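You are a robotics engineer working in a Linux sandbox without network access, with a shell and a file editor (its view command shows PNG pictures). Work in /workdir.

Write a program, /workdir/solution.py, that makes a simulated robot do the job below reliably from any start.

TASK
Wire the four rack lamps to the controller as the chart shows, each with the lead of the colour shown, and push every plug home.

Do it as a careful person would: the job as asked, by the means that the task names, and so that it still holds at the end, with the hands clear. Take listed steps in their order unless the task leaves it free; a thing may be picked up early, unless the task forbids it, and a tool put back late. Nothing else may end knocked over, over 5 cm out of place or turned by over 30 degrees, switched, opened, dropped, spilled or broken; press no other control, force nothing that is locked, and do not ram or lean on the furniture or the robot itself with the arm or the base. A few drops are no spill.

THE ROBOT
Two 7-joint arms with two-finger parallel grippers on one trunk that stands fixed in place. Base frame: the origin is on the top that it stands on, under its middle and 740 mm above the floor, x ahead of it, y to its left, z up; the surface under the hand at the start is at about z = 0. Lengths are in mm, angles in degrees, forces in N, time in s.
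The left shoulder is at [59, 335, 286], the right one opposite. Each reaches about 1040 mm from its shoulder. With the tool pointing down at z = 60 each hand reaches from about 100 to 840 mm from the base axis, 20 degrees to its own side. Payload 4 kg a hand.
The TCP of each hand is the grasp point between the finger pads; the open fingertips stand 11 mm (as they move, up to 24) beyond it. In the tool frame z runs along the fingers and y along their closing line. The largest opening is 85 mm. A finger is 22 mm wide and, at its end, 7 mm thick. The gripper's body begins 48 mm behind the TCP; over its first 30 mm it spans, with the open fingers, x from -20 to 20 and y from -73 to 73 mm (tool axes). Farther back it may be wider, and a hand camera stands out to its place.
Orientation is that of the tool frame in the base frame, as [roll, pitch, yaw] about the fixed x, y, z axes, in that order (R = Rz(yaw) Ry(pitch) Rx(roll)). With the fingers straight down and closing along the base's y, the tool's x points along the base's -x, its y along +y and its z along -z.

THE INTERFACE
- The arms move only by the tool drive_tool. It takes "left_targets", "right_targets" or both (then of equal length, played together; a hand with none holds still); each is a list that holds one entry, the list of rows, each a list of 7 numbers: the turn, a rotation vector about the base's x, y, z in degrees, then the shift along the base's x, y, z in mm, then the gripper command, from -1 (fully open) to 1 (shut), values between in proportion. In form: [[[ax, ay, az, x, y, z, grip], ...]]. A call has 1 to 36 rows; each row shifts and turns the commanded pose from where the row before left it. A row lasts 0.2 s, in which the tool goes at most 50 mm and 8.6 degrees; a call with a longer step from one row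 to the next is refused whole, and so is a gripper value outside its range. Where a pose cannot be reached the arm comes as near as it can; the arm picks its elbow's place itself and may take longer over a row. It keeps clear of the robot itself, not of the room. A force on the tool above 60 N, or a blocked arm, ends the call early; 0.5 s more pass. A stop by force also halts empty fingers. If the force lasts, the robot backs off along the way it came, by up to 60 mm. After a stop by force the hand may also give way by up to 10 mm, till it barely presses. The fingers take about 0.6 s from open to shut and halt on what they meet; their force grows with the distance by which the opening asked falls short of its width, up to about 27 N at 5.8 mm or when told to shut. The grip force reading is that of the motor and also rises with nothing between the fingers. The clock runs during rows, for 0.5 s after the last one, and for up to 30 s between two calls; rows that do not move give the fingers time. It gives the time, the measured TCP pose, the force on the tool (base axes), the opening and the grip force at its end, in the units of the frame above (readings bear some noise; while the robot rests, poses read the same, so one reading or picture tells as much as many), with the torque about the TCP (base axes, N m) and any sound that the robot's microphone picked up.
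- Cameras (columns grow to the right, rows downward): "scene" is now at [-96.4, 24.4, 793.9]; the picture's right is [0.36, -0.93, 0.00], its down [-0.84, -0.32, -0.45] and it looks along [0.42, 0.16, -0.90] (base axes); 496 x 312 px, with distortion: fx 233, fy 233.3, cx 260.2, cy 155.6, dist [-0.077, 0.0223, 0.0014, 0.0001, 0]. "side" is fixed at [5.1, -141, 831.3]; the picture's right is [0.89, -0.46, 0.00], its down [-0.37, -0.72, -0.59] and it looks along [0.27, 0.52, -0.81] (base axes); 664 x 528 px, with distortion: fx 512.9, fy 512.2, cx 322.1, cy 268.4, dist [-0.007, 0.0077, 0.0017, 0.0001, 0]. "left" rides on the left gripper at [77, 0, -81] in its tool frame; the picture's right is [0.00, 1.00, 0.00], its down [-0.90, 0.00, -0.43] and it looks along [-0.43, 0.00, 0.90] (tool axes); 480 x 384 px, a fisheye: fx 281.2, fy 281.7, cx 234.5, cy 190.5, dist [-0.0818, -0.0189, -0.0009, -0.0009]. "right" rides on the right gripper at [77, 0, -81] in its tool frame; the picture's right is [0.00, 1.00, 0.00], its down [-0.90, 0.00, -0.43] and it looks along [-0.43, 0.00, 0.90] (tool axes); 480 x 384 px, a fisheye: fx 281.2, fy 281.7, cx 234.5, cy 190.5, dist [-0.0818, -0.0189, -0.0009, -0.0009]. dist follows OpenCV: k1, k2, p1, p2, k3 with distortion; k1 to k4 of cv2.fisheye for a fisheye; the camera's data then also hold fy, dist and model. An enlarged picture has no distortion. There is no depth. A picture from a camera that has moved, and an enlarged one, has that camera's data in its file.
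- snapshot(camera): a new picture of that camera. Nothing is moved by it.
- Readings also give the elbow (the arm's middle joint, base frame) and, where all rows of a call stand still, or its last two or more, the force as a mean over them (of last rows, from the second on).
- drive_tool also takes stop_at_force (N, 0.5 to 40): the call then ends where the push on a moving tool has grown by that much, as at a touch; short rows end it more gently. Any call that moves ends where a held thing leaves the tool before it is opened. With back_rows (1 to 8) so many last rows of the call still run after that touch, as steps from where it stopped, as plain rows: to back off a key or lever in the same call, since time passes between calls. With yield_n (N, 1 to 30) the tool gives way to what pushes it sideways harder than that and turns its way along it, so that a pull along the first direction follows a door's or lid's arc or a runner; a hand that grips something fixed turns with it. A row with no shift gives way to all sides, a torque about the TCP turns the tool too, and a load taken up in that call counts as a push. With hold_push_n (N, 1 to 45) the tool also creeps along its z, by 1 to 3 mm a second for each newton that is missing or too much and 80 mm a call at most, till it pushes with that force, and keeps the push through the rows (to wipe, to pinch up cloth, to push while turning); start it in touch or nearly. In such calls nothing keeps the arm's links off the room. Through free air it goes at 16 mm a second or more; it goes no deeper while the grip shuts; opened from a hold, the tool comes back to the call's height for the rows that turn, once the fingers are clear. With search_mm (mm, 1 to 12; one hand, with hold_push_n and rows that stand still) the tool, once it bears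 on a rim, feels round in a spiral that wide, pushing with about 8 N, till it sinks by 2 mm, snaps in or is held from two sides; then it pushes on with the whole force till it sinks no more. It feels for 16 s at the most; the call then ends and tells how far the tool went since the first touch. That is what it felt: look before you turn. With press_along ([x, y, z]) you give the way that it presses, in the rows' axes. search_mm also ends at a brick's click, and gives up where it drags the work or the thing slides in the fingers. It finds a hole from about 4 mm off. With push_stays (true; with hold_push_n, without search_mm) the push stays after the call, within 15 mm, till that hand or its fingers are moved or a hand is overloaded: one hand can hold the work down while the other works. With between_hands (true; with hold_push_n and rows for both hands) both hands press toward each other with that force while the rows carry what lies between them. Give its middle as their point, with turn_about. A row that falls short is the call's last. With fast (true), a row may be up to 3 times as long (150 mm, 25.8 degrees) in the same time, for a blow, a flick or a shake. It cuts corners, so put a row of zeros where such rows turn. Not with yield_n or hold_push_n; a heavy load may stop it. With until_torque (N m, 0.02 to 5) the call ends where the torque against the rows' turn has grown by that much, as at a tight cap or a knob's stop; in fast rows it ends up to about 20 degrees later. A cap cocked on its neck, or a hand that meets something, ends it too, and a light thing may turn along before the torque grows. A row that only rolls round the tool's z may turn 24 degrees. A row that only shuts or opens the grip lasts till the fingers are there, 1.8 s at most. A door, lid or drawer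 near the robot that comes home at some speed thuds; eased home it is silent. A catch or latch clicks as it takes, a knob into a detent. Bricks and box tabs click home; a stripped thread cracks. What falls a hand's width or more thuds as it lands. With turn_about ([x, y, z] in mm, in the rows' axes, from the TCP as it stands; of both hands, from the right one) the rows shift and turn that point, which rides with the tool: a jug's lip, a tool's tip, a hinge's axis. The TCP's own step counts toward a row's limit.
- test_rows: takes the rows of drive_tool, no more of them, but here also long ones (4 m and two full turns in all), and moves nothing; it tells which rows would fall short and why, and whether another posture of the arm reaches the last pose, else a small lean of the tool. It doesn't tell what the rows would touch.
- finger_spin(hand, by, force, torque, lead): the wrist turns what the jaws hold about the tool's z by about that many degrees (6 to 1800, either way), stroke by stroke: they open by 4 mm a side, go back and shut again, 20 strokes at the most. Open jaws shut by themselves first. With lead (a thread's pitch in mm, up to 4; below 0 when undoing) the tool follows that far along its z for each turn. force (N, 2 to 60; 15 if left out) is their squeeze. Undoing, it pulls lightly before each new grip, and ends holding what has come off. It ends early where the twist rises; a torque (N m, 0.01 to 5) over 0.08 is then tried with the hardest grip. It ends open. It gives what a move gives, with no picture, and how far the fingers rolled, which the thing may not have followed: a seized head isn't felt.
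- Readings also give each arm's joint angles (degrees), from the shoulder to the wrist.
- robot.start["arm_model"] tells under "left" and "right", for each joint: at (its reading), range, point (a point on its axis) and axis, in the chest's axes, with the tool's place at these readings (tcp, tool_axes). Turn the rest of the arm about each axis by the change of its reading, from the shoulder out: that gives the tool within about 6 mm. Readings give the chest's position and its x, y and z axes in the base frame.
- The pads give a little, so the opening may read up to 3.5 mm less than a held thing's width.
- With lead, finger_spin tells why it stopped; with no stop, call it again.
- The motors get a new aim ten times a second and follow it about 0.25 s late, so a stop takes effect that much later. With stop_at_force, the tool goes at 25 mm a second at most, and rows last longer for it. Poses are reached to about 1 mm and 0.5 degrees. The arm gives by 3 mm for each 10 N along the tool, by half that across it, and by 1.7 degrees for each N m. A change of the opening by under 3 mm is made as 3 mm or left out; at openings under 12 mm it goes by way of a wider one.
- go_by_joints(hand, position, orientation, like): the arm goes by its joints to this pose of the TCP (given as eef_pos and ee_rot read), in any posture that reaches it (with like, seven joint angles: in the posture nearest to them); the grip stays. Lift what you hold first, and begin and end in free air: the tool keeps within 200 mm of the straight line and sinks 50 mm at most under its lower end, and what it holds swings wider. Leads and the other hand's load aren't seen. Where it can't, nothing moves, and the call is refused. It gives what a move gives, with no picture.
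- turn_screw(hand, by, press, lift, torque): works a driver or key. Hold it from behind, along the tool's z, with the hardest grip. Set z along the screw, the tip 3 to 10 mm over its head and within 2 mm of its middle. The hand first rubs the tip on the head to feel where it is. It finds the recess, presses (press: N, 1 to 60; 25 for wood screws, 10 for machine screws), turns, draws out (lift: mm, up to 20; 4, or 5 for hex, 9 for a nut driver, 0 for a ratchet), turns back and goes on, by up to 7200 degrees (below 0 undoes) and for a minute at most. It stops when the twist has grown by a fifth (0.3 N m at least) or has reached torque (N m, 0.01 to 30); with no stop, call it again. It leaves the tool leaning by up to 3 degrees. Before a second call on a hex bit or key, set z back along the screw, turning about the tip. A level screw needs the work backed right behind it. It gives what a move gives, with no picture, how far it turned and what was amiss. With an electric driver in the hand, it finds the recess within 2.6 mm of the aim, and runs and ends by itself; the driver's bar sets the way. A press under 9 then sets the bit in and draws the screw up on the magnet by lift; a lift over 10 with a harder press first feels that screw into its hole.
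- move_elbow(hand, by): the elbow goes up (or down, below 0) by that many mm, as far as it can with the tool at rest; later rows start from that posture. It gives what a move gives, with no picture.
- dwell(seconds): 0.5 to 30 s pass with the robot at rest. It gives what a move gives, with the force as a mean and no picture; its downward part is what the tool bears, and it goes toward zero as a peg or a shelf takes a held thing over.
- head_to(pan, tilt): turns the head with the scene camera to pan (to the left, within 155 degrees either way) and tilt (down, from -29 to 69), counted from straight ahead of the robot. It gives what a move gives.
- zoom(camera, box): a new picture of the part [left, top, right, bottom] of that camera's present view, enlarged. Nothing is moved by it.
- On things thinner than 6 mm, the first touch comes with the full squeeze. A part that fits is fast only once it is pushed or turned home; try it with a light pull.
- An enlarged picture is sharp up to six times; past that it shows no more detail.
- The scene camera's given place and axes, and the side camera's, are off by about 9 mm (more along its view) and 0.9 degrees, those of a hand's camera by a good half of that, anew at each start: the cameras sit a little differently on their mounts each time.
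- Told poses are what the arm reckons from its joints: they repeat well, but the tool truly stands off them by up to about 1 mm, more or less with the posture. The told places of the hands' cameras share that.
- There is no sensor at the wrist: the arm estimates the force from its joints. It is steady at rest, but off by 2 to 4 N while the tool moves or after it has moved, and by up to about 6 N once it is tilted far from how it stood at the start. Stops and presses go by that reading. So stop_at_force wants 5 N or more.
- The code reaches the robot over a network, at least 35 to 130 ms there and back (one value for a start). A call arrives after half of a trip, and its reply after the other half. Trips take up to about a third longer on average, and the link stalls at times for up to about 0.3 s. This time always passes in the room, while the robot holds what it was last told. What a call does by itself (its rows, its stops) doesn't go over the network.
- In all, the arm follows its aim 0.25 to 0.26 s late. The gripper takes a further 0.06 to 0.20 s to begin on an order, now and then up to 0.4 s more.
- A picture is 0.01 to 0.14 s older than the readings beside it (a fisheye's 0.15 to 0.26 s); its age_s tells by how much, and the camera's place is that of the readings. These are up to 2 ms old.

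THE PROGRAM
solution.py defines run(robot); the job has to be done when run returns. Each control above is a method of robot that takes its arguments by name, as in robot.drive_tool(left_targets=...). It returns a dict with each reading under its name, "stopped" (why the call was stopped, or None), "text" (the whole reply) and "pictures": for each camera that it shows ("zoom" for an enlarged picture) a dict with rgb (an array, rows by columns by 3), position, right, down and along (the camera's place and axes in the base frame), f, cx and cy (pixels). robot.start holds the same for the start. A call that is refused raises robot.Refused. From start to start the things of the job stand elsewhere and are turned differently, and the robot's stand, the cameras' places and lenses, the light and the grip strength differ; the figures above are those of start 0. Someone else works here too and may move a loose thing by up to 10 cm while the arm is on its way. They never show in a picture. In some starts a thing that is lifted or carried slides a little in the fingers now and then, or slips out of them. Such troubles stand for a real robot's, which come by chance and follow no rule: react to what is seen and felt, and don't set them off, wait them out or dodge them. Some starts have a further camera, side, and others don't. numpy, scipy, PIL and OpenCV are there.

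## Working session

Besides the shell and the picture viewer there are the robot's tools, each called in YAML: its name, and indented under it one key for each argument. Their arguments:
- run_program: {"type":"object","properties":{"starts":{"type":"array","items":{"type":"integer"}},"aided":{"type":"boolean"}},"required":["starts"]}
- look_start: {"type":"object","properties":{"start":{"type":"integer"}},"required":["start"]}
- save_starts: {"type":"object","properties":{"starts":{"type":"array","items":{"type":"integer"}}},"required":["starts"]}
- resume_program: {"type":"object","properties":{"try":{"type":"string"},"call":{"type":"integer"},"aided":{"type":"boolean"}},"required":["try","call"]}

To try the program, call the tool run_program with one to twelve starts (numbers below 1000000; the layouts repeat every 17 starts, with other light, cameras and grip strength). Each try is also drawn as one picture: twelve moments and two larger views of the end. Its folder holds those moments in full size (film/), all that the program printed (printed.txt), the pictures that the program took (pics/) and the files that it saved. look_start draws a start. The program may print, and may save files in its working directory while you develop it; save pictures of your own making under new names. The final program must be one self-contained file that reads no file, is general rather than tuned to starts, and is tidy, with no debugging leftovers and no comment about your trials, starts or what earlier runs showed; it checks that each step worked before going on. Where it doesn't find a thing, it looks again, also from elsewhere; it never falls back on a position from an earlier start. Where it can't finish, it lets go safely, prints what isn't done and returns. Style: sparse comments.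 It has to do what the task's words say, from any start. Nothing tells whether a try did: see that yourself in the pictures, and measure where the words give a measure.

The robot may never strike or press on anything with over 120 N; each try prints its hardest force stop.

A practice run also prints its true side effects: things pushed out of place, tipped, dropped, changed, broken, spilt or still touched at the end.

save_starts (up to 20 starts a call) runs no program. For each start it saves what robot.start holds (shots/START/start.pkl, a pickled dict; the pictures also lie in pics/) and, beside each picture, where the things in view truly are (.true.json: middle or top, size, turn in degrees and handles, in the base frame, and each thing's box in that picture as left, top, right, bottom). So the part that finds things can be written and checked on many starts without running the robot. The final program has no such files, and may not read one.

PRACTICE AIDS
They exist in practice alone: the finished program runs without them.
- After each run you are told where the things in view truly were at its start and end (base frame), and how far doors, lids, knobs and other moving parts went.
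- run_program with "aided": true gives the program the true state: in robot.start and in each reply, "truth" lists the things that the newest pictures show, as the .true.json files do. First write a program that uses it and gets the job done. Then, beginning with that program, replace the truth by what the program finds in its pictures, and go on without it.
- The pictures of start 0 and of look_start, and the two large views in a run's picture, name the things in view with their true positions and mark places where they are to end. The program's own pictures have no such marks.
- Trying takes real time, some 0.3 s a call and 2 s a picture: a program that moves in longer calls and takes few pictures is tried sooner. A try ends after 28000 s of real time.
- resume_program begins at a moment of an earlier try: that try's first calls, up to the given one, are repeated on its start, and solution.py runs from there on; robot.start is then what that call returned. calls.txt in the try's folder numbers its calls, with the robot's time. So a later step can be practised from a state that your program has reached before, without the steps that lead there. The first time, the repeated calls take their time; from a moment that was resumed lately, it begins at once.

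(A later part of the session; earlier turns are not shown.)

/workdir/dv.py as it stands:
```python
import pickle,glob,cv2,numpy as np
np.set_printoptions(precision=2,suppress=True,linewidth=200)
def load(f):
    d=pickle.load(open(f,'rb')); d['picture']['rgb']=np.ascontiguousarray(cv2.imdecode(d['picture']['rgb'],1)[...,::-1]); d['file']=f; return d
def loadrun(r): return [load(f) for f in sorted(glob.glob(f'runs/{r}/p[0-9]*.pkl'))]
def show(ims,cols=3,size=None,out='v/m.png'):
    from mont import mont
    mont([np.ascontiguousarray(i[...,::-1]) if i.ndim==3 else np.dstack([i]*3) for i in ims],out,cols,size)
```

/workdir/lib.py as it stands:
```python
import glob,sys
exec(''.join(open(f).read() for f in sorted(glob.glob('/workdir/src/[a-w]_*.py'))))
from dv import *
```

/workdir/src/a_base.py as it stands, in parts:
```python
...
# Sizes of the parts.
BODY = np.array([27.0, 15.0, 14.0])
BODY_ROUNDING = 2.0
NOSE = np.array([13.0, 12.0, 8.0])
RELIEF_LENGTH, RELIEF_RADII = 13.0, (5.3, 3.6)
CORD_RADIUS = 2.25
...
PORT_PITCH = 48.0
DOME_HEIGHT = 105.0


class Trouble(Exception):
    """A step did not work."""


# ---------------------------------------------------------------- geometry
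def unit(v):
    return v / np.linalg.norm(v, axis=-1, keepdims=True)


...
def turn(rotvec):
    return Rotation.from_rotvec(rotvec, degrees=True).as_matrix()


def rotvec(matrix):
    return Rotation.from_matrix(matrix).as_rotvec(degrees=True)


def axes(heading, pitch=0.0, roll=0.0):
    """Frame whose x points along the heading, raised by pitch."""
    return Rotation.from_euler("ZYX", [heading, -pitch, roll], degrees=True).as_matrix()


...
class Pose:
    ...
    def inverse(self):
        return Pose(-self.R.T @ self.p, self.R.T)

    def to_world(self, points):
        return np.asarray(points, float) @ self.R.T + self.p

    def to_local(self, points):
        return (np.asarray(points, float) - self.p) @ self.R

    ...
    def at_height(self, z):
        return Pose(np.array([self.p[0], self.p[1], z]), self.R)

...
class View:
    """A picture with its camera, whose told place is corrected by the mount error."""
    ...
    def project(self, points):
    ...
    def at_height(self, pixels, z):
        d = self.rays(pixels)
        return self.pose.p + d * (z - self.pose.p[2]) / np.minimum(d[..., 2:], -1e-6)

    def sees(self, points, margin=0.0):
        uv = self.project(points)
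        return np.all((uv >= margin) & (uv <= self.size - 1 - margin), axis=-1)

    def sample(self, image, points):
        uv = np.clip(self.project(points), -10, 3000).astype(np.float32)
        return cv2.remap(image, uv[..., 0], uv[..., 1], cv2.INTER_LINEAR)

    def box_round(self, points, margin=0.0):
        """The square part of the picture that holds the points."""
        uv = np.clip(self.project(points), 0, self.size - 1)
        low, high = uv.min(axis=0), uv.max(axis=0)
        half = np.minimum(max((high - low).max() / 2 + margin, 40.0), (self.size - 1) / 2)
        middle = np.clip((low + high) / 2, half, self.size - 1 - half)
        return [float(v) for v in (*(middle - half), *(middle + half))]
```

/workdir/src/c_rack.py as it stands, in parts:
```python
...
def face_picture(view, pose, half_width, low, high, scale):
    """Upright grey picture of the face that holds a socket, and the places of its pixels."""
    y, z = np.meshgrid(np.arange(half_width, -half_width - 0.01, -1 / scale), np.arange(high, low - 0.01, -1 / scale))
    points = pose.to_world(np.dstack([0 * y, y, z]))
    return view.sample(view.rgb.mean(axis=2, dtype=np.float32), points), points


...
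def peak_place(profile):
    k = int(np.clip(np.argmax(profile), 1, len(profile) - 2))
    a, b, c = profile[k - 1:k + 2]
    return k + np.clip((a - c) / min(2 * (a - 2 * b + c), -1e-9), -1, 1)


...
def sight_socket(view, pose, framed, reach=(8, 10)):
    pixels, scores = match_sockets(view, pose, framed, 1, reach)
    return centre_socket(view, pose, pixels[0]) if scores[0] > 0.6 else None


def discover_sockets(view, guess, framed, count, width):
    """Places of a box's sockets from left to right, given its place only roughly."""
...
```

View /workdir/v/m.png

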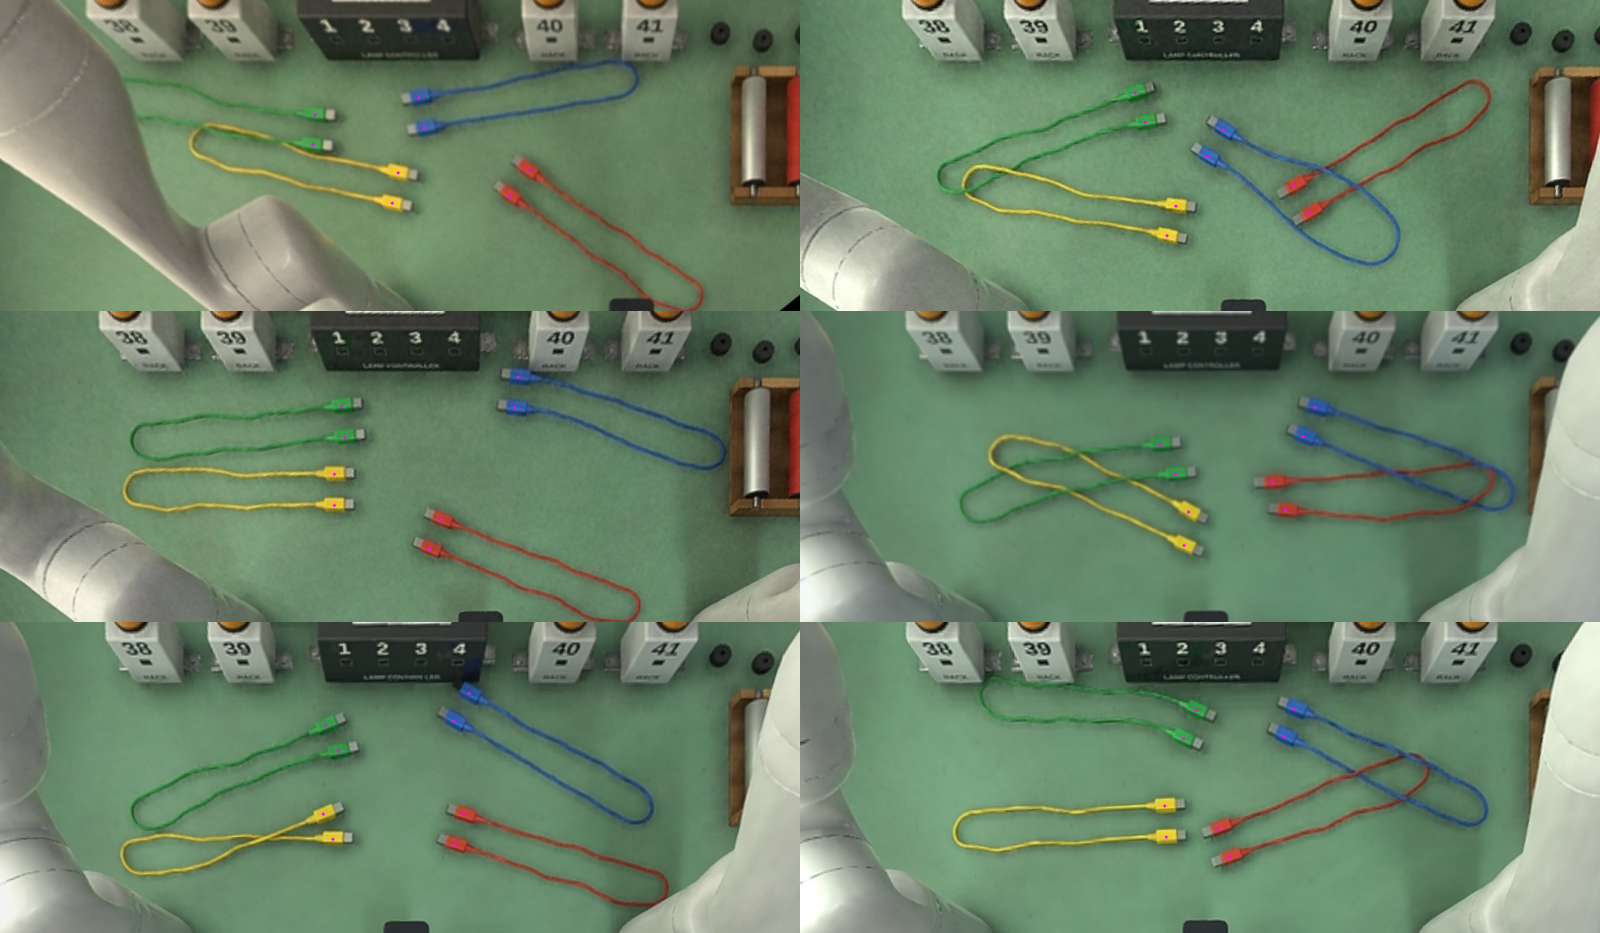

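```bash
cd /workdir && cat > src/d_plugs.py <<'EOF'
# ---------------------------------------------------------------- plugs and cords

def chroma(rgb):
    rgb = rgb + 12 * BENCH_COLOUR
    return rgb / rgb.sum(axis=-1, keepdims=True)


def colour_shares(rgb, bench):
    """How much of each lead's colour a pixel holds: 0 on the bench and on grey, 1 on the lead."""
    off = chroma(rgb.astype(np.float32) * (BENCH_COLOUR / bench * bench.sum())) - BENCH_COLOUR
    shares = {}
    for name, colour in COLOURS.items():
        way = colour - BENCH_COLOUR
        along = off @ unit(way)
        across = np.sqrt(np.maximum((off ** 2).sum(axis=-1) - along ** 2, 0))
        stray = np.maximum(across - 0.2 * along - 0.035, 0)
        shares[name] = np.clip((along - 4 * stray) / np.linalg.norm(way), 0, 1).astype(np.float32)
    return shares


def bench_colour(view):
    pixels = cv2.blur(view.rgb, (3, 3))[::3, ::3].reshape(-1, 3).astype(float)
    pixels = chroma(pixels[pixels.sum(axis=1) > 180])
    colour = BENCH_COLOUR
    for radius in (0.05, 0.035, 0.025):
        near = pixels[np.linalg.norm(pixels - colour, axis=1) < radius]
        colour = np.median(near, axis=0) if len(near) > 200 else colour
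    return colour


def ring(x, radius):
    a = np.radians(np.arange(0, 360, 15))
    return np.column_stack([np.full(len(a), x), radius * np.cos(a), radius * np.sin(a)])


def plug_parts():
    """Corner points of the plug's convex parts."""
    corners = np.array(list(itertools.product((-1, 1), repeat=3)))
    octant = unit(np.array([c for c in itertools.product(range(4), repeat=3) if sum(c) == 3], float))
    back = -BODY[0] / 2 - RELIEF_LENGTH
    return {"body": np.vstack([c * (BODY / 2 - BODY_ROUNDING + BODY_ROUNDING * octant) for c in corners]),
            "relief": np.vstack([ring(-BODY[0] / 2, RELIEF_RADII[0]), ring(back, RELIEF_RADII[1])]),
            "nose": corners * NOSE / 2 + [BODY[0] / 2 + NOSE[0] / 2, 0, 0],
            "cord": np.vstack([ring(back, CORD_RADIUS), ring(back - 10, CORD_RADIUS)])}


def plug_pattern(heading, sight):
    """Weights for matching a plug on a map with 1 mm pixels, seen along the given direction."""
    masks = {}
    for name, points in plug_parts().items():
        points = points @ axes(heading).T
        flat = points[:, :2] - points[:, 2:] * sight[:2] / sight[2]
        hull = cv2.convexHull(np.round((flat[:, ::-1] + 42) * 16).astype(np.int32))
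        masks[name] = cv2.fillConvexPoly(np.zeros((85, 85), np.uint8), hull, 1, shift=4)
    coloured = masks["body"] | masks["relief"]
    inner = cv2.erode(coloured, np.ones((2, 2)))
    around = cv2.dilate(coloured, np.ones((9, 9))) & ~cv2.dilate(coloured | masks["cord"], np.ones((2, 2)))
    weights = inner + 0.5 * (masks["cord"] & ~inner) - 0.5 * around - 0.7 * (masks["nose"] & ~coloured)
    return (weights / weights[weights > 0].sum()).astype(np.float32)


def match_plug(view, share, near, reach, headings=range(0, 360, 8)):
    """The best-matching pose of a lying plug near a place, and its score."""
    span = np.arange(-reach - 42, reach + 43)
    x, y = np.meshgrid(near[0] + span, near[1] + span, indexing="ij")
    patch = np.minimum(view.sample(share, np.dstack([x, y, np.full(x.shape, near[2])])) / 0.7, 1)
    best = (None, -1.0)
    for heading in headings:
        score = cv2.matchTemplate(patch, plug_pattern(heading, near - view.pose.p), cv2.TM_CCORR)
        if score.max() > best[1]:
            i, j = np.unravel_index(score.argmax(), score.shape)
            best = Pose(near + [i - reach, j - reach, 0], axes(heading)), float(score.max())
    return best


def outline(view, pose):
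    """Points of the plug's coloured outline in its own frame, and the outward normals in the picture."""
    hulls = {}
    for name, points in plug_parts().items():
        uv = view.project(pose.to_world(points))
        order = cv2.convexHull(uv.astype(np.float32), returnPoints=False)[:, 0]
        side = np.roll(uv[order], -1, axis=0) - uv[order]
        hulls[name] = points[order], uv[order], unit(side[:, ::-1] * [1, -1]), np.linalg.norm(side, axis=1)
    mm = view.focal[0] / view.pose.to_local(pose.p)[2]
    nose_in_front = pose.to_local(view.pose.p)[0] > BODY[0] / 2
    found = []
    for name, others in (("body", ["relief", "cord"] + ["nose"] * int(nose_in_front)), ("relief", ["body", "cord"])):
        corners, _, normals, lengths = hulls[name]
        ends = np.cumsum(lengths)
        at = np.arange(0, ends[-1], 0.7 * mm)
        k = np.searchsorted(ends, at)
        part = ((ends[k] - at) / lengths[k])[:, None]
        points = corners[k] * part + np.roll(corners, -1, axis=0)[k] * (1 - part)
        uv = view.project(pose.to_world(points))
        free = view.sees(pose.to_world(points), 3)
        for other in others:
            free &= ((uv[:, None] - hulls[other][1]) * hulls[other][2]).sum(axis=2).max(axis=1) > 0.7 * mm
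        found.append((points[free], normals[k][free]))
    return *map(np.vstack, zip(*found)), mm


def find_edges(view, share, pose, reach):
    """Where the picture shows the outline: model points, their normals and pixels, and weights."""
    points, normals, mm = outline(view, pose)
    uv = view.project(pose.to_world(points))
    steps = np.arange(-reach - 0.6, reach + 0.61, 0.1)
    grid = uv[:, None] + normals[:, None] * steps[:, None] * mm
    profiles = ndimage.map_coordinates(share, [grid[..., 1], grid[..., 0]], order=1, mode="nearest")
    fall = -ndimage.gaussian_filter1d(profiles, max(2.5, 12 / mm), axis=1, order=1) * max(6.5, 32 / mm)
    fall *= 1 - 0.5 * (steps / steps[-1]) ** 2
    shifts = steps[0] + 0.1 * np.array([peak_place(f) for f in fall])
    return points, normals / mm, uv + normals * shifts[:, None] * mm, np.clip(fall.max(axis=1) / 0.25, 0, 1) ** 2


def fit_plug(sights, prior, spread, start=None, reaches=(4.0, 2.5, 1.5, 1.0, 1.0)):
    """Fits the plug's outline to (view, share) pairs. Gives the pose and the share of the outline that fits.

    spread tells how far the pose may lie from the prior, along and about the prior's axes.
    """
    def pose_at(x):
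        return prior @ Pose(x[:3], turn(x[3:6]))

    def misses(x):
        pose = pose_at(x)
        return np.concatenate([((view.project(pose.to_world(points)) - uv) * normals).sum(axis=1) + x[6]
                               for (view, _), (points, normals, uv, _) in zip(sights, edges)])

    offset = prior.inverse() @ (start or prior)
    x, spread = np.r_[offset.p, rotvec(offset.R), 0.0], np.r_[spread, 0.1]
    for reach in reaches:
        edges = [find_edges(view, share, pose_at(x), reach) for view, share in sights]
        strength = np.concatenate([e[3] for e in edges])
        if len(strength) < 30:
            return prior, 0.0
        for _ in range(4):
            miss = misses(x)
            J = np.column_stack([(misses(x + d) - miss) / 1e-3 for d in 1e-3 * np.eye(7)])
            weights = strength / (1 + (miss / (0.25 * reach)) ** 2) ** 2 / (0.35 * reach) ** 2
            x = x - np.linalg.solve(J.T * weights @ J + np.diag(spread ** -2.0), J.T * weights @ miss + x / spread ** 2)
    return pose_at(x), float(np.mean(strength * (np.abs(misses(x)) < 0.45)))
EOF
python3 - <<'EOF'
import re
s=open('/workdir/src/a_base.py').read()
s=s.replace("DOME_HEIGHT = 105.0\n","""DOME_HEIGHT = 105.0

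# Colours, as shares of red, green and blue.
BENCH_COLOUR = np.array([0.298, 0.397, 0.305])
COLOURS = {"red": np.array([0.61, 0.22, 0.17]), "yellow": np.array([0.47, 0.42, 0.11]),
           "blue": np.array([0.165, 0.305, 0.53]), "green": np.array([0.205, 0.535, 0.26])}
""")
open('/workdir/src/a_base.py','w').write(s)
EOF
cat >> lib.py <<'EOF'
def draw(view,pose,col=(255,0,255),img=None,k=2):
    im=cv2.resize(view.rgb,None,fx=k,fy=k,interpolation=cv2.INTER_CUBIC) if img is None else img
    pts,_,_=outline(view,pose)
    for u in (view.project(pose.to_world(pts))+.5)*k-.5: cv2.circle(im,tuple(np.round(u*16).astype(int)),16,col,-1,cv2.LINE_AA,4)
    N=plug_parts()['nose']
    for u in (view.project(pose.to_world(N))+.5)*k-.5: cv2.circle(im,tuple(np.round(u*16).astype(int)),32,(0,255,255),-1,cv2.LINE_AA,4)
    return im
def desc(p): return np.r_[p.p,Rotation.from_matrix(p.R).as_euler('ZYX',degrees=True)].round(2)
EOF
cat > t5.py <<'EOF'
import lib
from lib import *
import pickle,time
o=pickle.load(open('runs/004_start7/out.pkl','rb'))
he=np.load('he7.npy')[:6]
def hand(p): st=p['state']; return Pose(np.array(st['right_eef_pos']),Rotation.from_euler('xyz',st['right_ee_rot'],degrees=True).as_matrix())
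M=(hand(o['p13']).inverse()@View(o['p13']).pose).R
err=np.r_[M.T@he[:3],M.T@he[3:]]; print(err)
S=[];ims=[]
for k in range(13,21):
    v=View(o[f'p{k}'],err); sh=colour_shares(v.rgb,bench_colour(v))['blue']
    t=time.time(); p,sc=match_plug(v,sh,v.at_height([240,240],7),20)
    q,su=fit_plug([(v,sh)],p,[5,5,2.5,8,6,10])
    print(k,desc(p),round(sc,2),desc(q),round(su,2),round(time.time()-t,2)); S.append((v,sh,q)); ims.append(draw(v,q))
show([i[200:800,180:780] for i in ims],4,400)
# shape fit
def setshape(y):
    lib.BODY[:]=y[:3]; lib.BODY_ROUNDING=y[3]; lib.RELIEF_LENGTH=y[4]; lib.RELIEF_RADII=(y[5],y[6])
P=[s[2] for s in S]; y=np.array([27,15,14,2,13,5.3,3.6])
for it in range(3):
    setshape(y); E=[find_edges(v,sh,p,1.0) for (v,sh,_),p in zip(S,P)]
    def res(x):
        setshape(x[:7]); r=[]; parts=plug_parts()
        for i,((v,sh,_),p,(pts,n,uv,w)) in enumerate(zip(S,P,E)):
            d=x[7+6*i:13+6*i]; q=p@Pose(d[:3],turn(d[3:]))
            isb=pts[:,0]>-y[0]/2-.01
            for nm,m in (('body',isb),('relief',~isb)):
                U=v.project(q.to_world(parts[nm])); h=cv2.convexHull(U.astype(np.float32),returnPoints=False)[:,0]; U=U[h]; sd=np.roll(U,-1,0)-U; N=unit(sd[:,::-1]*[1,-1])
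                r.append(((uv[m][:,None]-U)*N).sum(2).max(1)*np.linalg.norm(n[0])*w[m]/.15)
            r.append([(q.p[2]-7)/.15,q.R[2,0]*57/.2,q.R[2,1]*57/.2])
        return np.concatenate(r)
    s=optimize.least_squares(res,np.r_[y,np.zeros(48)],loss='soft_l1',max_nfev=12); y=s.x[:7]
    P=[p@Pose(s.x[7+6*i:10+6*i],turn(s.x[10+6*i:13+6*i])) for i,p in enumerate(P)]
    print(y,np.median(abs(s.fun))*.15)
for p in P: print(desc(p))
EOF
python3 t5.py
```

```text
[ 1.68  9.15  1.46  3.31 -0.19 -0.32]
13 [345.25 -56.04   7.    88.     0.     0.  ] 0.89 [348.08 -56.22   2.62  86.39  -0.22  -4.31] 0.9 0.06
14 [346.85 -57.07   7.    88.     0.     0.  ] 0.91 [347.08 -55.75   2.39  86.76  -6.63   2.14] 0.98 0.06
15 [348.71 -56.19   7.    88.     0.     0.  ] 0.88 [354.7  -56.09   1.25  86.32   0.43   6.45] 0.94 0.07
16 [347.26 -57.38   7.    88.     0.     0.  ] 0.89 [350.46 -53.66   0.31  86.8    1.48  -0.61] 0.96 0.07
17 [346.62 -58.26   7.    88.     0.     0.  ] 0.81 [347.91 -54.09   0.27  86.18   7.55  -0.71] 1.0 0.07
18 [346.73 -57.26   7.    88.     0.     0.  ] 0.91 [348.01 -56.76   0.76  86.45  -4.06  -0.63] 1.0 0.07
19 [347.14 -57.49   7.    88.     0.     0.  ] 0.83 [348.72 -56.59   4.14  88.47  -6.04  -9.22] 0.93 0.07
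20 [347.09 -57.62   7.    88.     0.     0.  ] 0.79 [347.98 -56.11   4.99  87.08  -8.36  -6.09] 0.89 0.06
[25.75 13.93 12.96  2.16 11.26  4.8   3.11] 0.03213314295663569
[26.18 14.12 13.23  2.28 11.23  4.86  3.15] 0.030710238342695807
[26.18 14.11 13.23  2.29 11.03  4.85  3.18] 0.02981837905066427
[346.02 -56.19   7.51  86.62   0.03   0.24]
[347.09 -56.38   7.75  86.15   0.03   0.11]
[349.28 -56.38   7.17  86.58   0.09   0.03]
[347.82 -56.31   5.89  87.13   0.58   0.09]
[347.58 -57.15   5.47  86.41   0.05  -0.1 ]
[347.87 -56.35   7.07  86.46   0.16  -0.01]
[347.7  -56.01   6.47  85.31  -0.13   0.  ]
[347.76 -55.13   6.89  85.91  -0.49   0.11]
```

View /workdir/v/m.png

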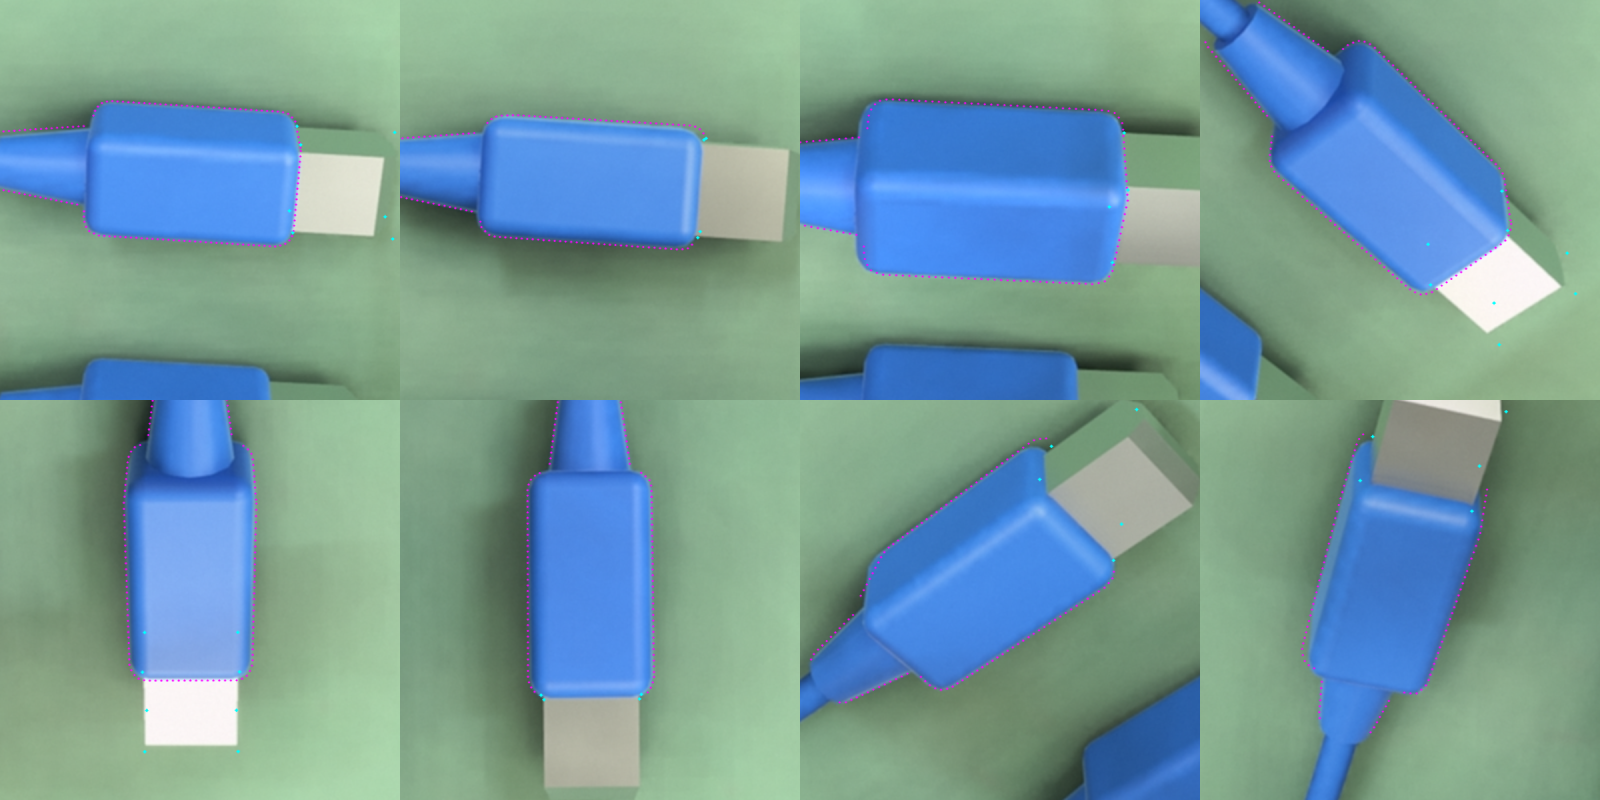

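```bash
cd /workdir && python3 - <<'EOF'
s=open('t5.py').read()
s=s.replace("err=np.r_[M.T@he[:3],M.T@he[3:]]; print(err)","""
x=np.r_[M.T@[1.9,.85,-7.26],M.T@[-.16,.37,-.08],420.2,4.8,45,0]
for rep in range(2):
    obs=[]
    for k in o:
        if k[0]=='s' or (k[0]=='w' and 'dist' not in o[k]):
            v=View(o[k],x[:6])
            for j in range(4):
                p=Pose(x[6:9]+axes(x[9])[:,1]*48*(1.5-j),axes(x[9]))
                if v.sees(p.p,30):
                    px=sight_socket(v,p,True)
                    if px is not None: obs.append((o[k],j,px))
    def res(x):
        r=[x[:3]/[4,4,9],x[3:6]/.6,[(x[8]-45)/.5,x[9]/3]]
        for pic,k,px in obs:
            v=View(pic,x[:6]); P=x[6:9]+axes(x[9])[:,1]*48*(1.5-k)
            r.append((v.project(P)-px)*v.pose.to_local(P)[2]/v.focal/0.2)
        return np.concatenate(r)
    s=optimize.least_squares(res,x); x=s.x; print(len(obs),x,s.fun[8:].std()*.2)
err=x[:6]; np.save('he7.npy',err)
""")
open('t5.py','w').write(s)
EOF
python3 t5.py
```

```text
36 [ -1.     1.13  -8.2    0.06   0.74  -0.25 420.2    4.8   44.87   0.32] 0.21643747811796335
36 [ -0.78   0.96  -8.36   0.05   0.68  -0.21 420.22   4.76  44.74   0.24] 0.22368422758386328
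13 [347.13 -55.86   7.    88.     0.     0.  ] 0.94 [348.54 -55.59   5.87  86.62  -0.41  -1.7 ] 0.94 0.07
14 [346.78 -55.88   7.    88.     0.     0.  ] 0.94 [347.98 -55.77   6.41  86.29  -1.05  -0.42] 0.97 0.07
15 [347.4  -56.54   7.    88.     0.     0.  ] 0.94 [348.33 -56.33   5.92  86.58  -0.08   2.4 ] 0.94 0.07
16 [347.81 -56.03   7.    88.     0.     0.  ] 0.95 [348.55 -55.42   5.42  86.75  -0.62  -0.29] 0.94 0.07
17 [346.78 -56.68   7.    88.     0.     0.  ] 0.88 [347.81 -56.     6.66  86.54   2.06   0.2 ] 0.99 0.07
18 [347.72 -55.97   7.    88.     0.     0.  ] 0.95 [347.97 -55.71   6.78  86.32  -2.21   0.6 ] 0.98 0.07
19 [347.51 -58.04   7.    88.     0.     0.  ] 0.91 [348.52 -58.28   5.12  88.33  -3.22   0.4 ] 0.96 0.06
20 [347.08 -59.37   7.    88.     0.     0.  ] 0.87 [347.61 -56.34   6.56  86.96  -1.93  -0.31] 1.0 0.07
[27.69 14.87 13.84  2.26 12.15  5.15  3.34] 0.02068314262813105
[27.76 14.87 13.87  2.28 12.09  5.13  3.33] 0.019582064448337468
[27.76 14.87 13.87  2.28 12.09  5.13  3.33] 0.019537761988943893
[347.92 -56.09   7.06  86.38  -0.03   0.01]
[347.91 -56.29   7.03  86.2    0.01  -0.29]
[347.33 -56.81   6.87  86.63  -0.12  -0.01]
[347.77 -56.6    6.9   86.4    0.03  -0.05]
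[347.78 -56.67   7.09  86.53  -0.03   0.04]
[347.97 -56.27   6.95  86.22  -0.06   0.04]
[347.58 -56.46   6.96  86.43   0.01  -0.01]
[347.57 -55.99   7.07  86.67  -0.     0.19]
```

```bash
cd /workdir && python3 - <<'EOF'
s=open('src/a_base.py').read()
s=s.replace("BODY = np.array([27.0, 15.0, 14.0])","BODY = np.array([28.0, 15.0, 14.0])").replace("BODY_ROUNDING = 2.0","BODY_ROUNDING = 2.3").replace("13.0, (5.3, 3.6)","12.0, (5.2, 3.4)")
s=s.replace('''        """The square part of the picture that holds the points."""
        uv = np.clip(self.project(points), 0, self.size - 1)
        low, high = uv.min(axis=0), uv.max(axis=0)
        half = np.minimum(max((high - low).max() / 2 + margin, 40.0), (self.size - 1) / 2)
''','''        """The part of the picture that holds the points."""
        uv = np.clip(self.project(points), 0, self.size - 1)
        low, high = uv.min(axis=0), uv.max(axis=0)
        half = np.minimum(np.maximum((high - low) / 2 + margin, self.size / 12), (self.size - 1) / 2)
''')
open('src/a_base.py','w').write(s)
s=open('src/d_plugs.py').read()
s=s.replace('''    coloured = masks["body"] | masks["relief"]
''','''    coloured = masks["body"] | masks["relief"]
    if axes(heading)[:, 0] @ sight < 0:
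        coloured &= ~masks["nose"]
''')
open('src/d_plugs.py','w').write(s)
EOF
cat >> src/c_rack.py <<'EOF'


def glyph(ink):
    """The last word in a patch of ink (0 to 1), cut out and brought to one size."""
    count, labels, stats, _ = cv2.connectedComponentsWithStats((ink > 0.5).astype(np.uint8))
    height, width = ink.shape
    letters = [k for k in range(1, count) if stats[k, 3] > 0.3 * height and stats[k, 0] > 0 and stats[k, 1] > 0
               and stats[k, 0] + stats[k, 2] < width and stats[k, 1] + stats[k, 3] < height]
    if not letters:
        return None
    mask = np.isin(labels, letters)
    columns = np.flatnonzero(mask.any(axis=0))
    gaps = np.diff(columns)
    if np.ptp(columns) > 2.5 * stats[letters, 3].max():
        columns = columns[gaps.argmax() + 1:]
    rows = np.flatnonzero(mask[:, columns[0]:].any(axis=1))
    word = cv2.resize(ink[rows[0]:rows[-1] + 1, columns[0]:columns[-1] + 1], (40, 32), interpolation=cv2.INTER_AREA)
    word = cv2.GaussianBlur(word, (0, 0), 1.5)
    return unit((word - word.mean()).ravel())


def ink_of(patch, light):
    patch = patch if light else -patch
    low, high = np.percentile(patch, [35, 97])
    return np.clip((patch - low) / max(high - low, 1e-3), 0, 1).astype(np.float32)


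def read_number(view, pose, framed):
    """The number over a socket, as a glyph."""
    return glyph(ink_of(face_picture(view, pose, 14 if framed else 22, 6, 32, 5)[0], framed))


def find_bars(view, bench):
    """The ends of the chart's coloured bars: left and right pixel for each colour."""
    bars = {}
    light = cv2.dilate(view.rgb.min(axis=2), np.ones((5, 5)))
    for name, share in colour_shares(view.rgb, bench).items():
        count, labels, stats, _ = cv2.connectedComponentsWithStats((share > 0.5).astype(np.uint8))
        best = 0
        for k in np.flatnonzero(stats[1:, 4] > view.focal[0] ** 2 / 3000) + 1:
            pixels = np.argwhere(labels == k)[:, ::-1].astype(float)
            spreads, ways = np.linalg.eigh(np.cov(pixels.T))
            way, (width, length) = ways[:, 1] * np.sign(ways[0, 1]), np.sqrt(12 * spreads)
            middle = pixels.mean(axis=0)
            beside = np.round(middle + np.outer([-1.3, 1.3], ways[:, 0]) * width).astype(int)
            beside = np.clip(beside, 0, view.size - 1)
            paper = light[beside[:, 1], beside[:, 0]].min() > 0.6 * np.percentile(light, 95)
            if paper and way[0] > 0.6 and length > 4 * width and len(pixels) > max(best, 0.8 * width * length):
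                best, bars[name] = len(pixels), middle + np.outer([-0.5, 0.5], way) * length
    return bars


def read_chart(view, bench):
    """For each colour, the glyphs of the port's and the rack's number."""
    bars = find_bars(view, bench)
    if len(bars) < len(COLOURS):
        return None
    order = sorted(bars, key=lambda name: bars[name][:, 1].mean())
    grid = np.array([[(x, 100 * row) for x in (0, 300)] for row in range(len(order))], float)
    mapping, _ = cv2.findHomography(grid.reshape(-1, 2), np.vstack([bars[name] for name in order]))
    grey, rows = view.rgb.mean(axis=2, dtype=np.float32), {}
    for row, name in enumerate(order):
        words = []
        for left, right, light in ((-195, -6, True), (310, 535, False)):
            x, y = np.meshgrid(np.arange(left, right, 0.7), np.arange(-30, 30, 0.7) + 100 * row)
            uv = cv2.perspectiveTransform(np.dstack([x, y]), mapping).astype(np.float32)
            words.append(ink_of(cv2.remap(grey, uv[..., 0], uv[..., 1], cv2.INTER_CUBIC), light))
        rows[name] = words
    return rows
EOF
cat > t6.py <<'EOF'
from lib import *
ims=[]
for s in (0,3,4,8,12,13):
    D=loadrun(f'007_start{s}')
    v=View(D[1]['picture']); b=bench_colour(View(D[2]['picture'])); print(b*100,v.focal)
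    r=read_chart(v,b); print(find_bars(v,b).keys())
    if r: ims.append((np.vstack([np.hstack(w) for w in r.values()])*255).astype(np.uint8))
show(ims,3,500)
EOF
python3 t6.py; python3 t5.py | head -10
```

```text
[31.23 39.53 29.27] [388.1 388.1]
dict_keys(['red', 'yellow', 'blue', 'green'])
[29.72 39.9  30.38] [412.3 412.3]
dict_keys(['red', 'yellow', 'blue', 'green'])
[29.99 39.42 30.55] [397. 397.]
dict_keys(['red', 'yellow', 'blue', 'green'])
[28.65 39.75 31.53] [401.5 401.5]
dict_keys(['red', 'yellow', 'blue', 'green'])
[29.23 39.69 31.02] [408.8 408.8]
dict_keys(['red', 'yellow', 'blue', 'green'])
[28.95 39.89 31.09] [405.4 405.4]
dict_keys(['red', 'yellow', 'blue', 'green'])
36 [ -1.     1.13  -8.2    0.06   0.74  -0.25 420.2    4.8   44.87   0.32] 0.21643747811796335
36 [ -0.78   0.96  -8.36   0.05   0.68  -0.21 420.22   4.76  44.74   0.24] 0.22368422758386328
13 [347.13 -55.86   7.    88.     0.     0.  ] 0.95 [348.15 -56.11   6.6   86.68  -0.59  -0.74] 1.0 0.07
14 [346.78 -56.88   7.    88.     0.     0.  ] 0.94 [347.95 -56.3    6.48  86.23  -0.25  -0.77] 1.0 0.07
15 [347.4  -56.54   7.    88.     0.     0.  ] 0.95 [348.2  -56.8    6.02  87.    -0.49  -0.65] 1.0 0.07
16 [347.81 -57.03   7.    88.     0.     0.  ] 0.95 [348.27 -56.09   5.93  86.38   0.09  -0.21] 1.0 0.07
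17 [346.78 -56.68   7.    88.     0.     0.  ] 0.88 [347.8  -56.27   6.36  86.54   0.01   0.14] 1.0 0.07
18 [347.72 -55.97   7.    88.     0.     0.  ] 0.96 [347.94 -56.28   6.    86.31  -0.51   0.58] 1.0 0.07
19 [347.51 -56.04   7.    88.     0.     0.  ] 0.96 [348.   -56.86   6.19  86.36   0.12  -0.01] 1.0 0.07
20 [347.08 -55.37   7.    88.     0.     0.  ] 0.93 [347.68 -56.68   6.18  86.7   -0.13   0.55] 1.0 0.07
```

```bash
cd /workdir && python3 t6.py >/dev/null; cp v/m.png v/m2.png
```

```text
(no output)
```

View /workdir/v/m2.png

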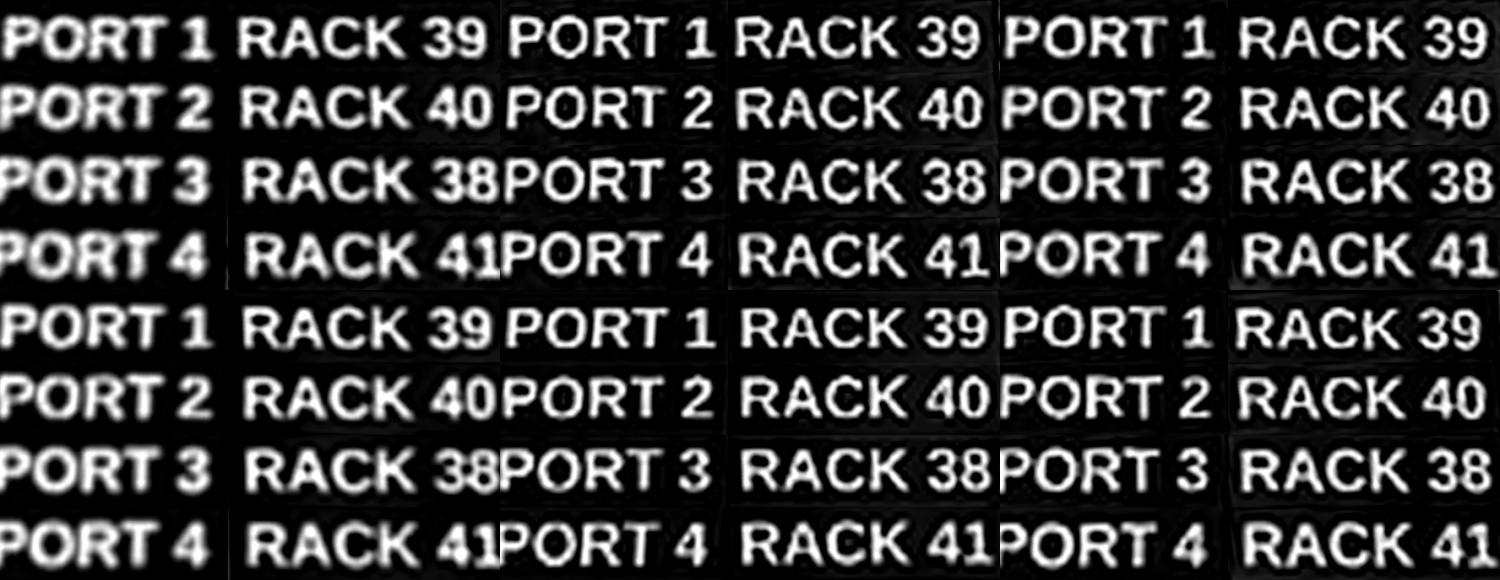

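```bash
cd /workdir && python3 - <<'EOF'
s=open('src/c_rack.py').read()
s=s.replace('''def glyph(ink):
    """The last word in a patch of ink (0 to 1), cut out and brought to one size."""
    count,''','''def glyph(patch, light, after_word=False):
    """The light or dark number in a grey patch, cut out and brought to one size."""
    patch = patch if light else -patch
    low, high = np.percentile(patch, [35, 95])
    ink = np.clip((patch - low) / max(high - low, 1e-3), 0, 1).astype(np.float32)
    count,''')
s=s.replace('''    gaps = np.diff(columns)
    if np.ptp(columns) > 2.5 * stats[letters, 3].max():
        columns = columns[gaps.argmax() + 1:]
''','''    if after_word and len(columns) > 1:
        columns = columns[np.diff(columns).argmax() + 1:]
''')
a=s.index("def ink_of"); b=s.index("def read_number")
s=s[:a]+s[b:]
s=s.replace("glyph(ink_of(face_picture(view, pose, 14 if framed else 22, 6, 32, 5)[0], framed))","glyph(face_picture(view, pose, 14 if framed else 24, 6, 33, 5)[0], framed)")
s=s.replace("((-195, -6, True), (310, 535, False))","((-225, 0, True), (305, 580, False))").replace("np.arange(-30, 30, 0.7)","np.arange(-31, 31, 0.7)")
s=s.replace("words.append(ink_of(cv2.remap(grey, uv[..., 0], uv[..., 1], cv2.INTER_CUBIC), light))","words.append(glyph(cv2.remap(grey, uv[..., 0], uv[..., 1], cv2.INTER_CUBIC), light, True))")
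s+='''

def pair_up(wanted, present):
    """For each wanted glyph the index of the present one that it is, or None if that is in doubt."""
    if any(g is None for g in (*wanted, *present)):
        return None
    likeness = np.array(wanted) @ np.array(present).T
    orders = sorted(itertools.permutations(range(len(present))), key=lambda o: -np.trace(likeness[:, o]))
    best, second = (np.diag(likeness[:, o]) for o in orders[:2])
    return orders[0] if best.min() > 0.5 and best.sum() - second.sum() > 0.04 else None
'''
open('src/c_rack.py','w').write(s)
EOF
cat > t6.py <<'EOF'
from lib import *
for s in (3,4,8,12,13):
    D=loadrun(f'007_start{s}')
    v=View(D[1]['picture']); b=bench_colour(View(D[2]['picture']))
    r=read_chart(v,b)
    H=[d for d in D if d['camera']=='right']
    v=View(H[0]['picture']); P=discover_sockets(v,Pose(np.array([420,v.at_height([240,240],45)[1],44]),np.eye(3)),True,4,110)
    ports=[read_number(v,Pose(p,np.eye(3)),True) for p in P]
    L=[]
    for d in [d for d in D if d['camera']=='left'][5:]+H[5:]:
        v=View(d['picture']); p=discover_sockets(v,Pose(v.at_height([240,240],44),np.eye(3)),False,1,35)[0]
        L.append((-p[1],read_number(v,Pose(p,np.eye(3)),False)))
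    lamps=[g for _,g in sorted(L,key=lambda t:t[0])]
    print(s,list(r),pair_up([w[0] for w in r.values()],ports),pair_up([w[1] for w in r.values()],lamps))
    print(np.hstack([np.array([w[0] for w in r.values()])@np.array(ports).T,np.array([w[1] for w in r.values()])@np.array(lamps).T]))
EOF
python3 t6.py
```

```text
3 ['red', 'yellow', 'blue', 'green'] None NoneTraceback (most recent call last):
  File "/workdir/t6.py", line 15, in <module>
    print(np.hstack([np.array([w[0] for w in r.values()])@np.array(ports).T,np.array([w[1] for w in r.values()])@np.array(lamps).T]))
                     ~~~~~~~~~~~~~~~~~~~~~~~~~~~~~~~~~~~~^~~~~~~~~~~~~~~~~~
ValueError: matmul: Input operand 1 has a mismatch in its core dimension 0, with gufunc signature (n?,k),(k,m?)->(n?,m?) (size 4 is different from 1280)
```

```bash
cd /workdir && cat > t6b.py <<'EOF'
import lib
from lib import *
G=lib.glyph; ims=[]
def g(patch,light,after=False):
    r=G(patch,light,after); p=cv2.normalize(patch,None,0,255,cv2.NORM_MINMAX).astype(np.uint8); p=np.dstack([p]*3)
    if r is None: p[...,1]//=2
    ims.append(p); return r
lib.glyph=g
try: exec(open('t6.py').read().replace('(3,4,8,12,13)','(3,)'))
except Exception as e: print(e)
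show(ims,4)
EOF
python3 t6b.py
```

```text
3 ['red', 'yellow', 'blue', 'green'] None None
matmul: Input operand 1 has a mismatch in its core dimension 0, with gufunc signature (n?,k),(k,m?)->(n?,m?) (size 4 is different from 1280)
```

View /workdir/v/m.png

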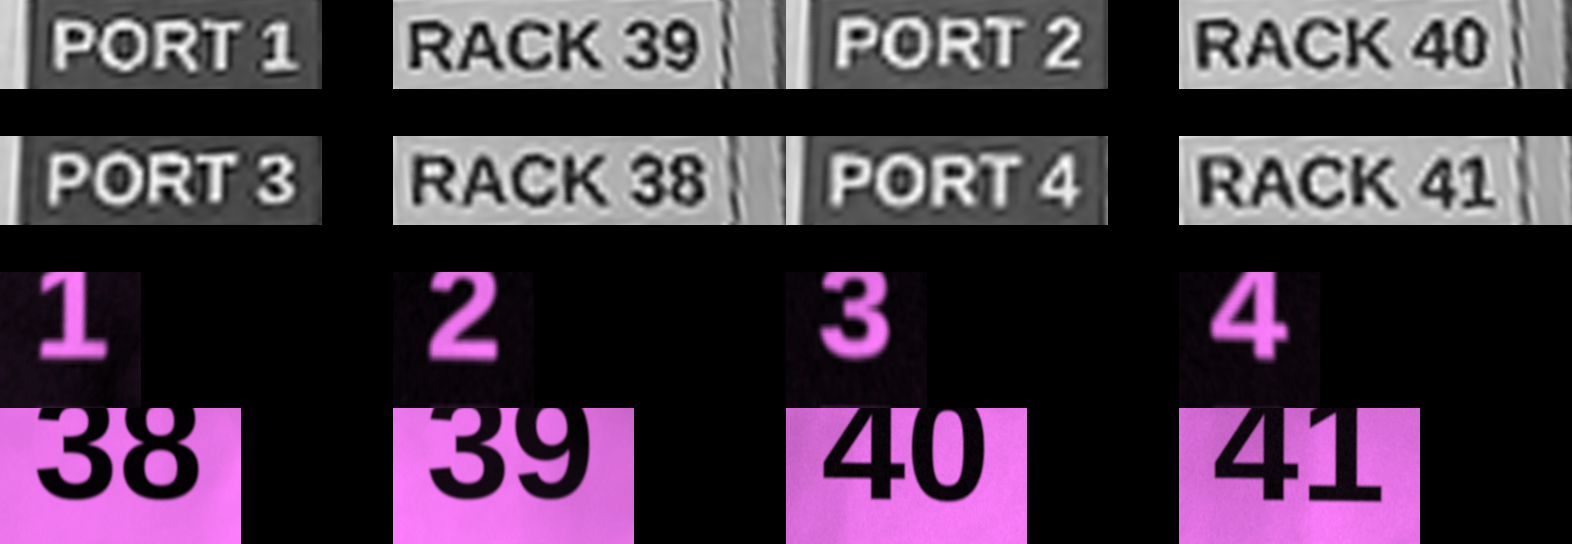

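```bash
cd /workdir && python3 - <<'EOF'
s=open('src/c_rack.py').read()
s=s.replace("14 if framed else 24, 6, 33, 5)","14 if framed else 24, 8, 42, 5)")
s=s.replace('''    letters = [k for k in range(1, count) if stats[k, 3] > 0.3 * height and stats[k, 0] > 0 and stats[k, 1] > 0
               and stats[k, 0] + stats[k, 2] < width and stats[k, 1] + stats[k, 3] < height]
''','''    letters = [k for k, (x, y, w, h, area) in enumerate(stats) if k and h > 0.3 * height and w > 0.35 * h
               and area > 0.15 * h * h and 0 < x < width - w and 0 < y < height - h]
''').replace("    count, labels, stats, _ = cv2.connectedComponentsWithStats((ink","    _, labels, stats, _ = cv2.connectedComponentsWithStats((ink").replace("count, labels, stats, _ = cv2.connectedComponentsWithStats((share","_, labels, stats, _ = cv2.connectedComponentsWithStats((share")
open('src/c_rack.py','w').write(s)
EOF
python3 t6.py; cat > t7.py <<'EOF'
from lib import *
D=loadrun('007_start4'); H=[d for d in D if d['camera']=='right']
err=np.array([0.92,-0.49,1.82,0.3,-0.02,0.11]); ims=[]
v=View(H[0]['picture'],err); P=discover_sockets(v,Pose(np.array([420,105,45]),np.eye(3)),True,4,110)
f,_=face_picture(v,Pose(P.mean(0),np.eye(3)),125,-50,70,4); ims.append(np.clip(f*2.5,0,255).astype(np.uint8))
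v=View(H[5]['picture'],err); P=discover_sockets(v,Pose(v.at_height([240,240],45),np.eye(3)),False,1,35)
f,_=face_picture(v,Pose(P.mean(0),np.eye(3)),60,-50,70,4); ims.append(f.astype(np.uint8))
m=np.hstack(ims); m=np.dstack([m]*3); m[::40,::4]=(255,0,255); m[::4,20::40]=(255,0,255); show([m],1)
EOF
python3 t7.py
```

```text
3 ['red', 'yellow', 'blue', 'green'] (0, 1, 2, 3) (1, 2, 0, 3)
[[ 0.96  0.45  0.28  0.03  0.79  0.94  0.4   0.09]
 [ 0.32  0.93  0.48 -0.12  0.31  0.34  0.94  0.36]
 [ 0.17  0.61  0.95  0.07  0.92  0.81  0.36  0.01]
 [-0.23 -0.12  0.11  0.93 -0.04 -0.03  0.33  0.94]]
4 ['red', 'yellow', 'blue', 'green'] (0, 1, 2, 3) (1, 2, 0, 3)
[[ 0.97  0.38  0.2  -0.05  0.81  0.96  0.43  0.07]
 [ 0.33  0.94  0.56 -0.12  0.35  0.37  0.96  0.36]
 [ 0.16  0.61  0.92  0.22  0.95  0.84  0.41  0.04]
 [-0.31 -0.12  0.07  0.89  0.01  0.    0.34  0.95]]
8 ['red', 'yellow', 'blue', 'green'] (0, 1, 2, 3) NoneTraceback (most recent call last):
  File "/workdir/t6.py", line 15, in <module>
    print(np.hstack([np.array([w[0] for w in r.values()])@np.array(ports).T,np.array([w[1] for w in r.values()])@np.array(lamps).T]))
                                                                                                                 ~~~~~~~~^^^^^^^
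ValueError: setting an array element with a sequence. The requested array has an inhomogeneous shape after 1 dimensions. The detected shape was (4,) + inhomogeneous part.
```

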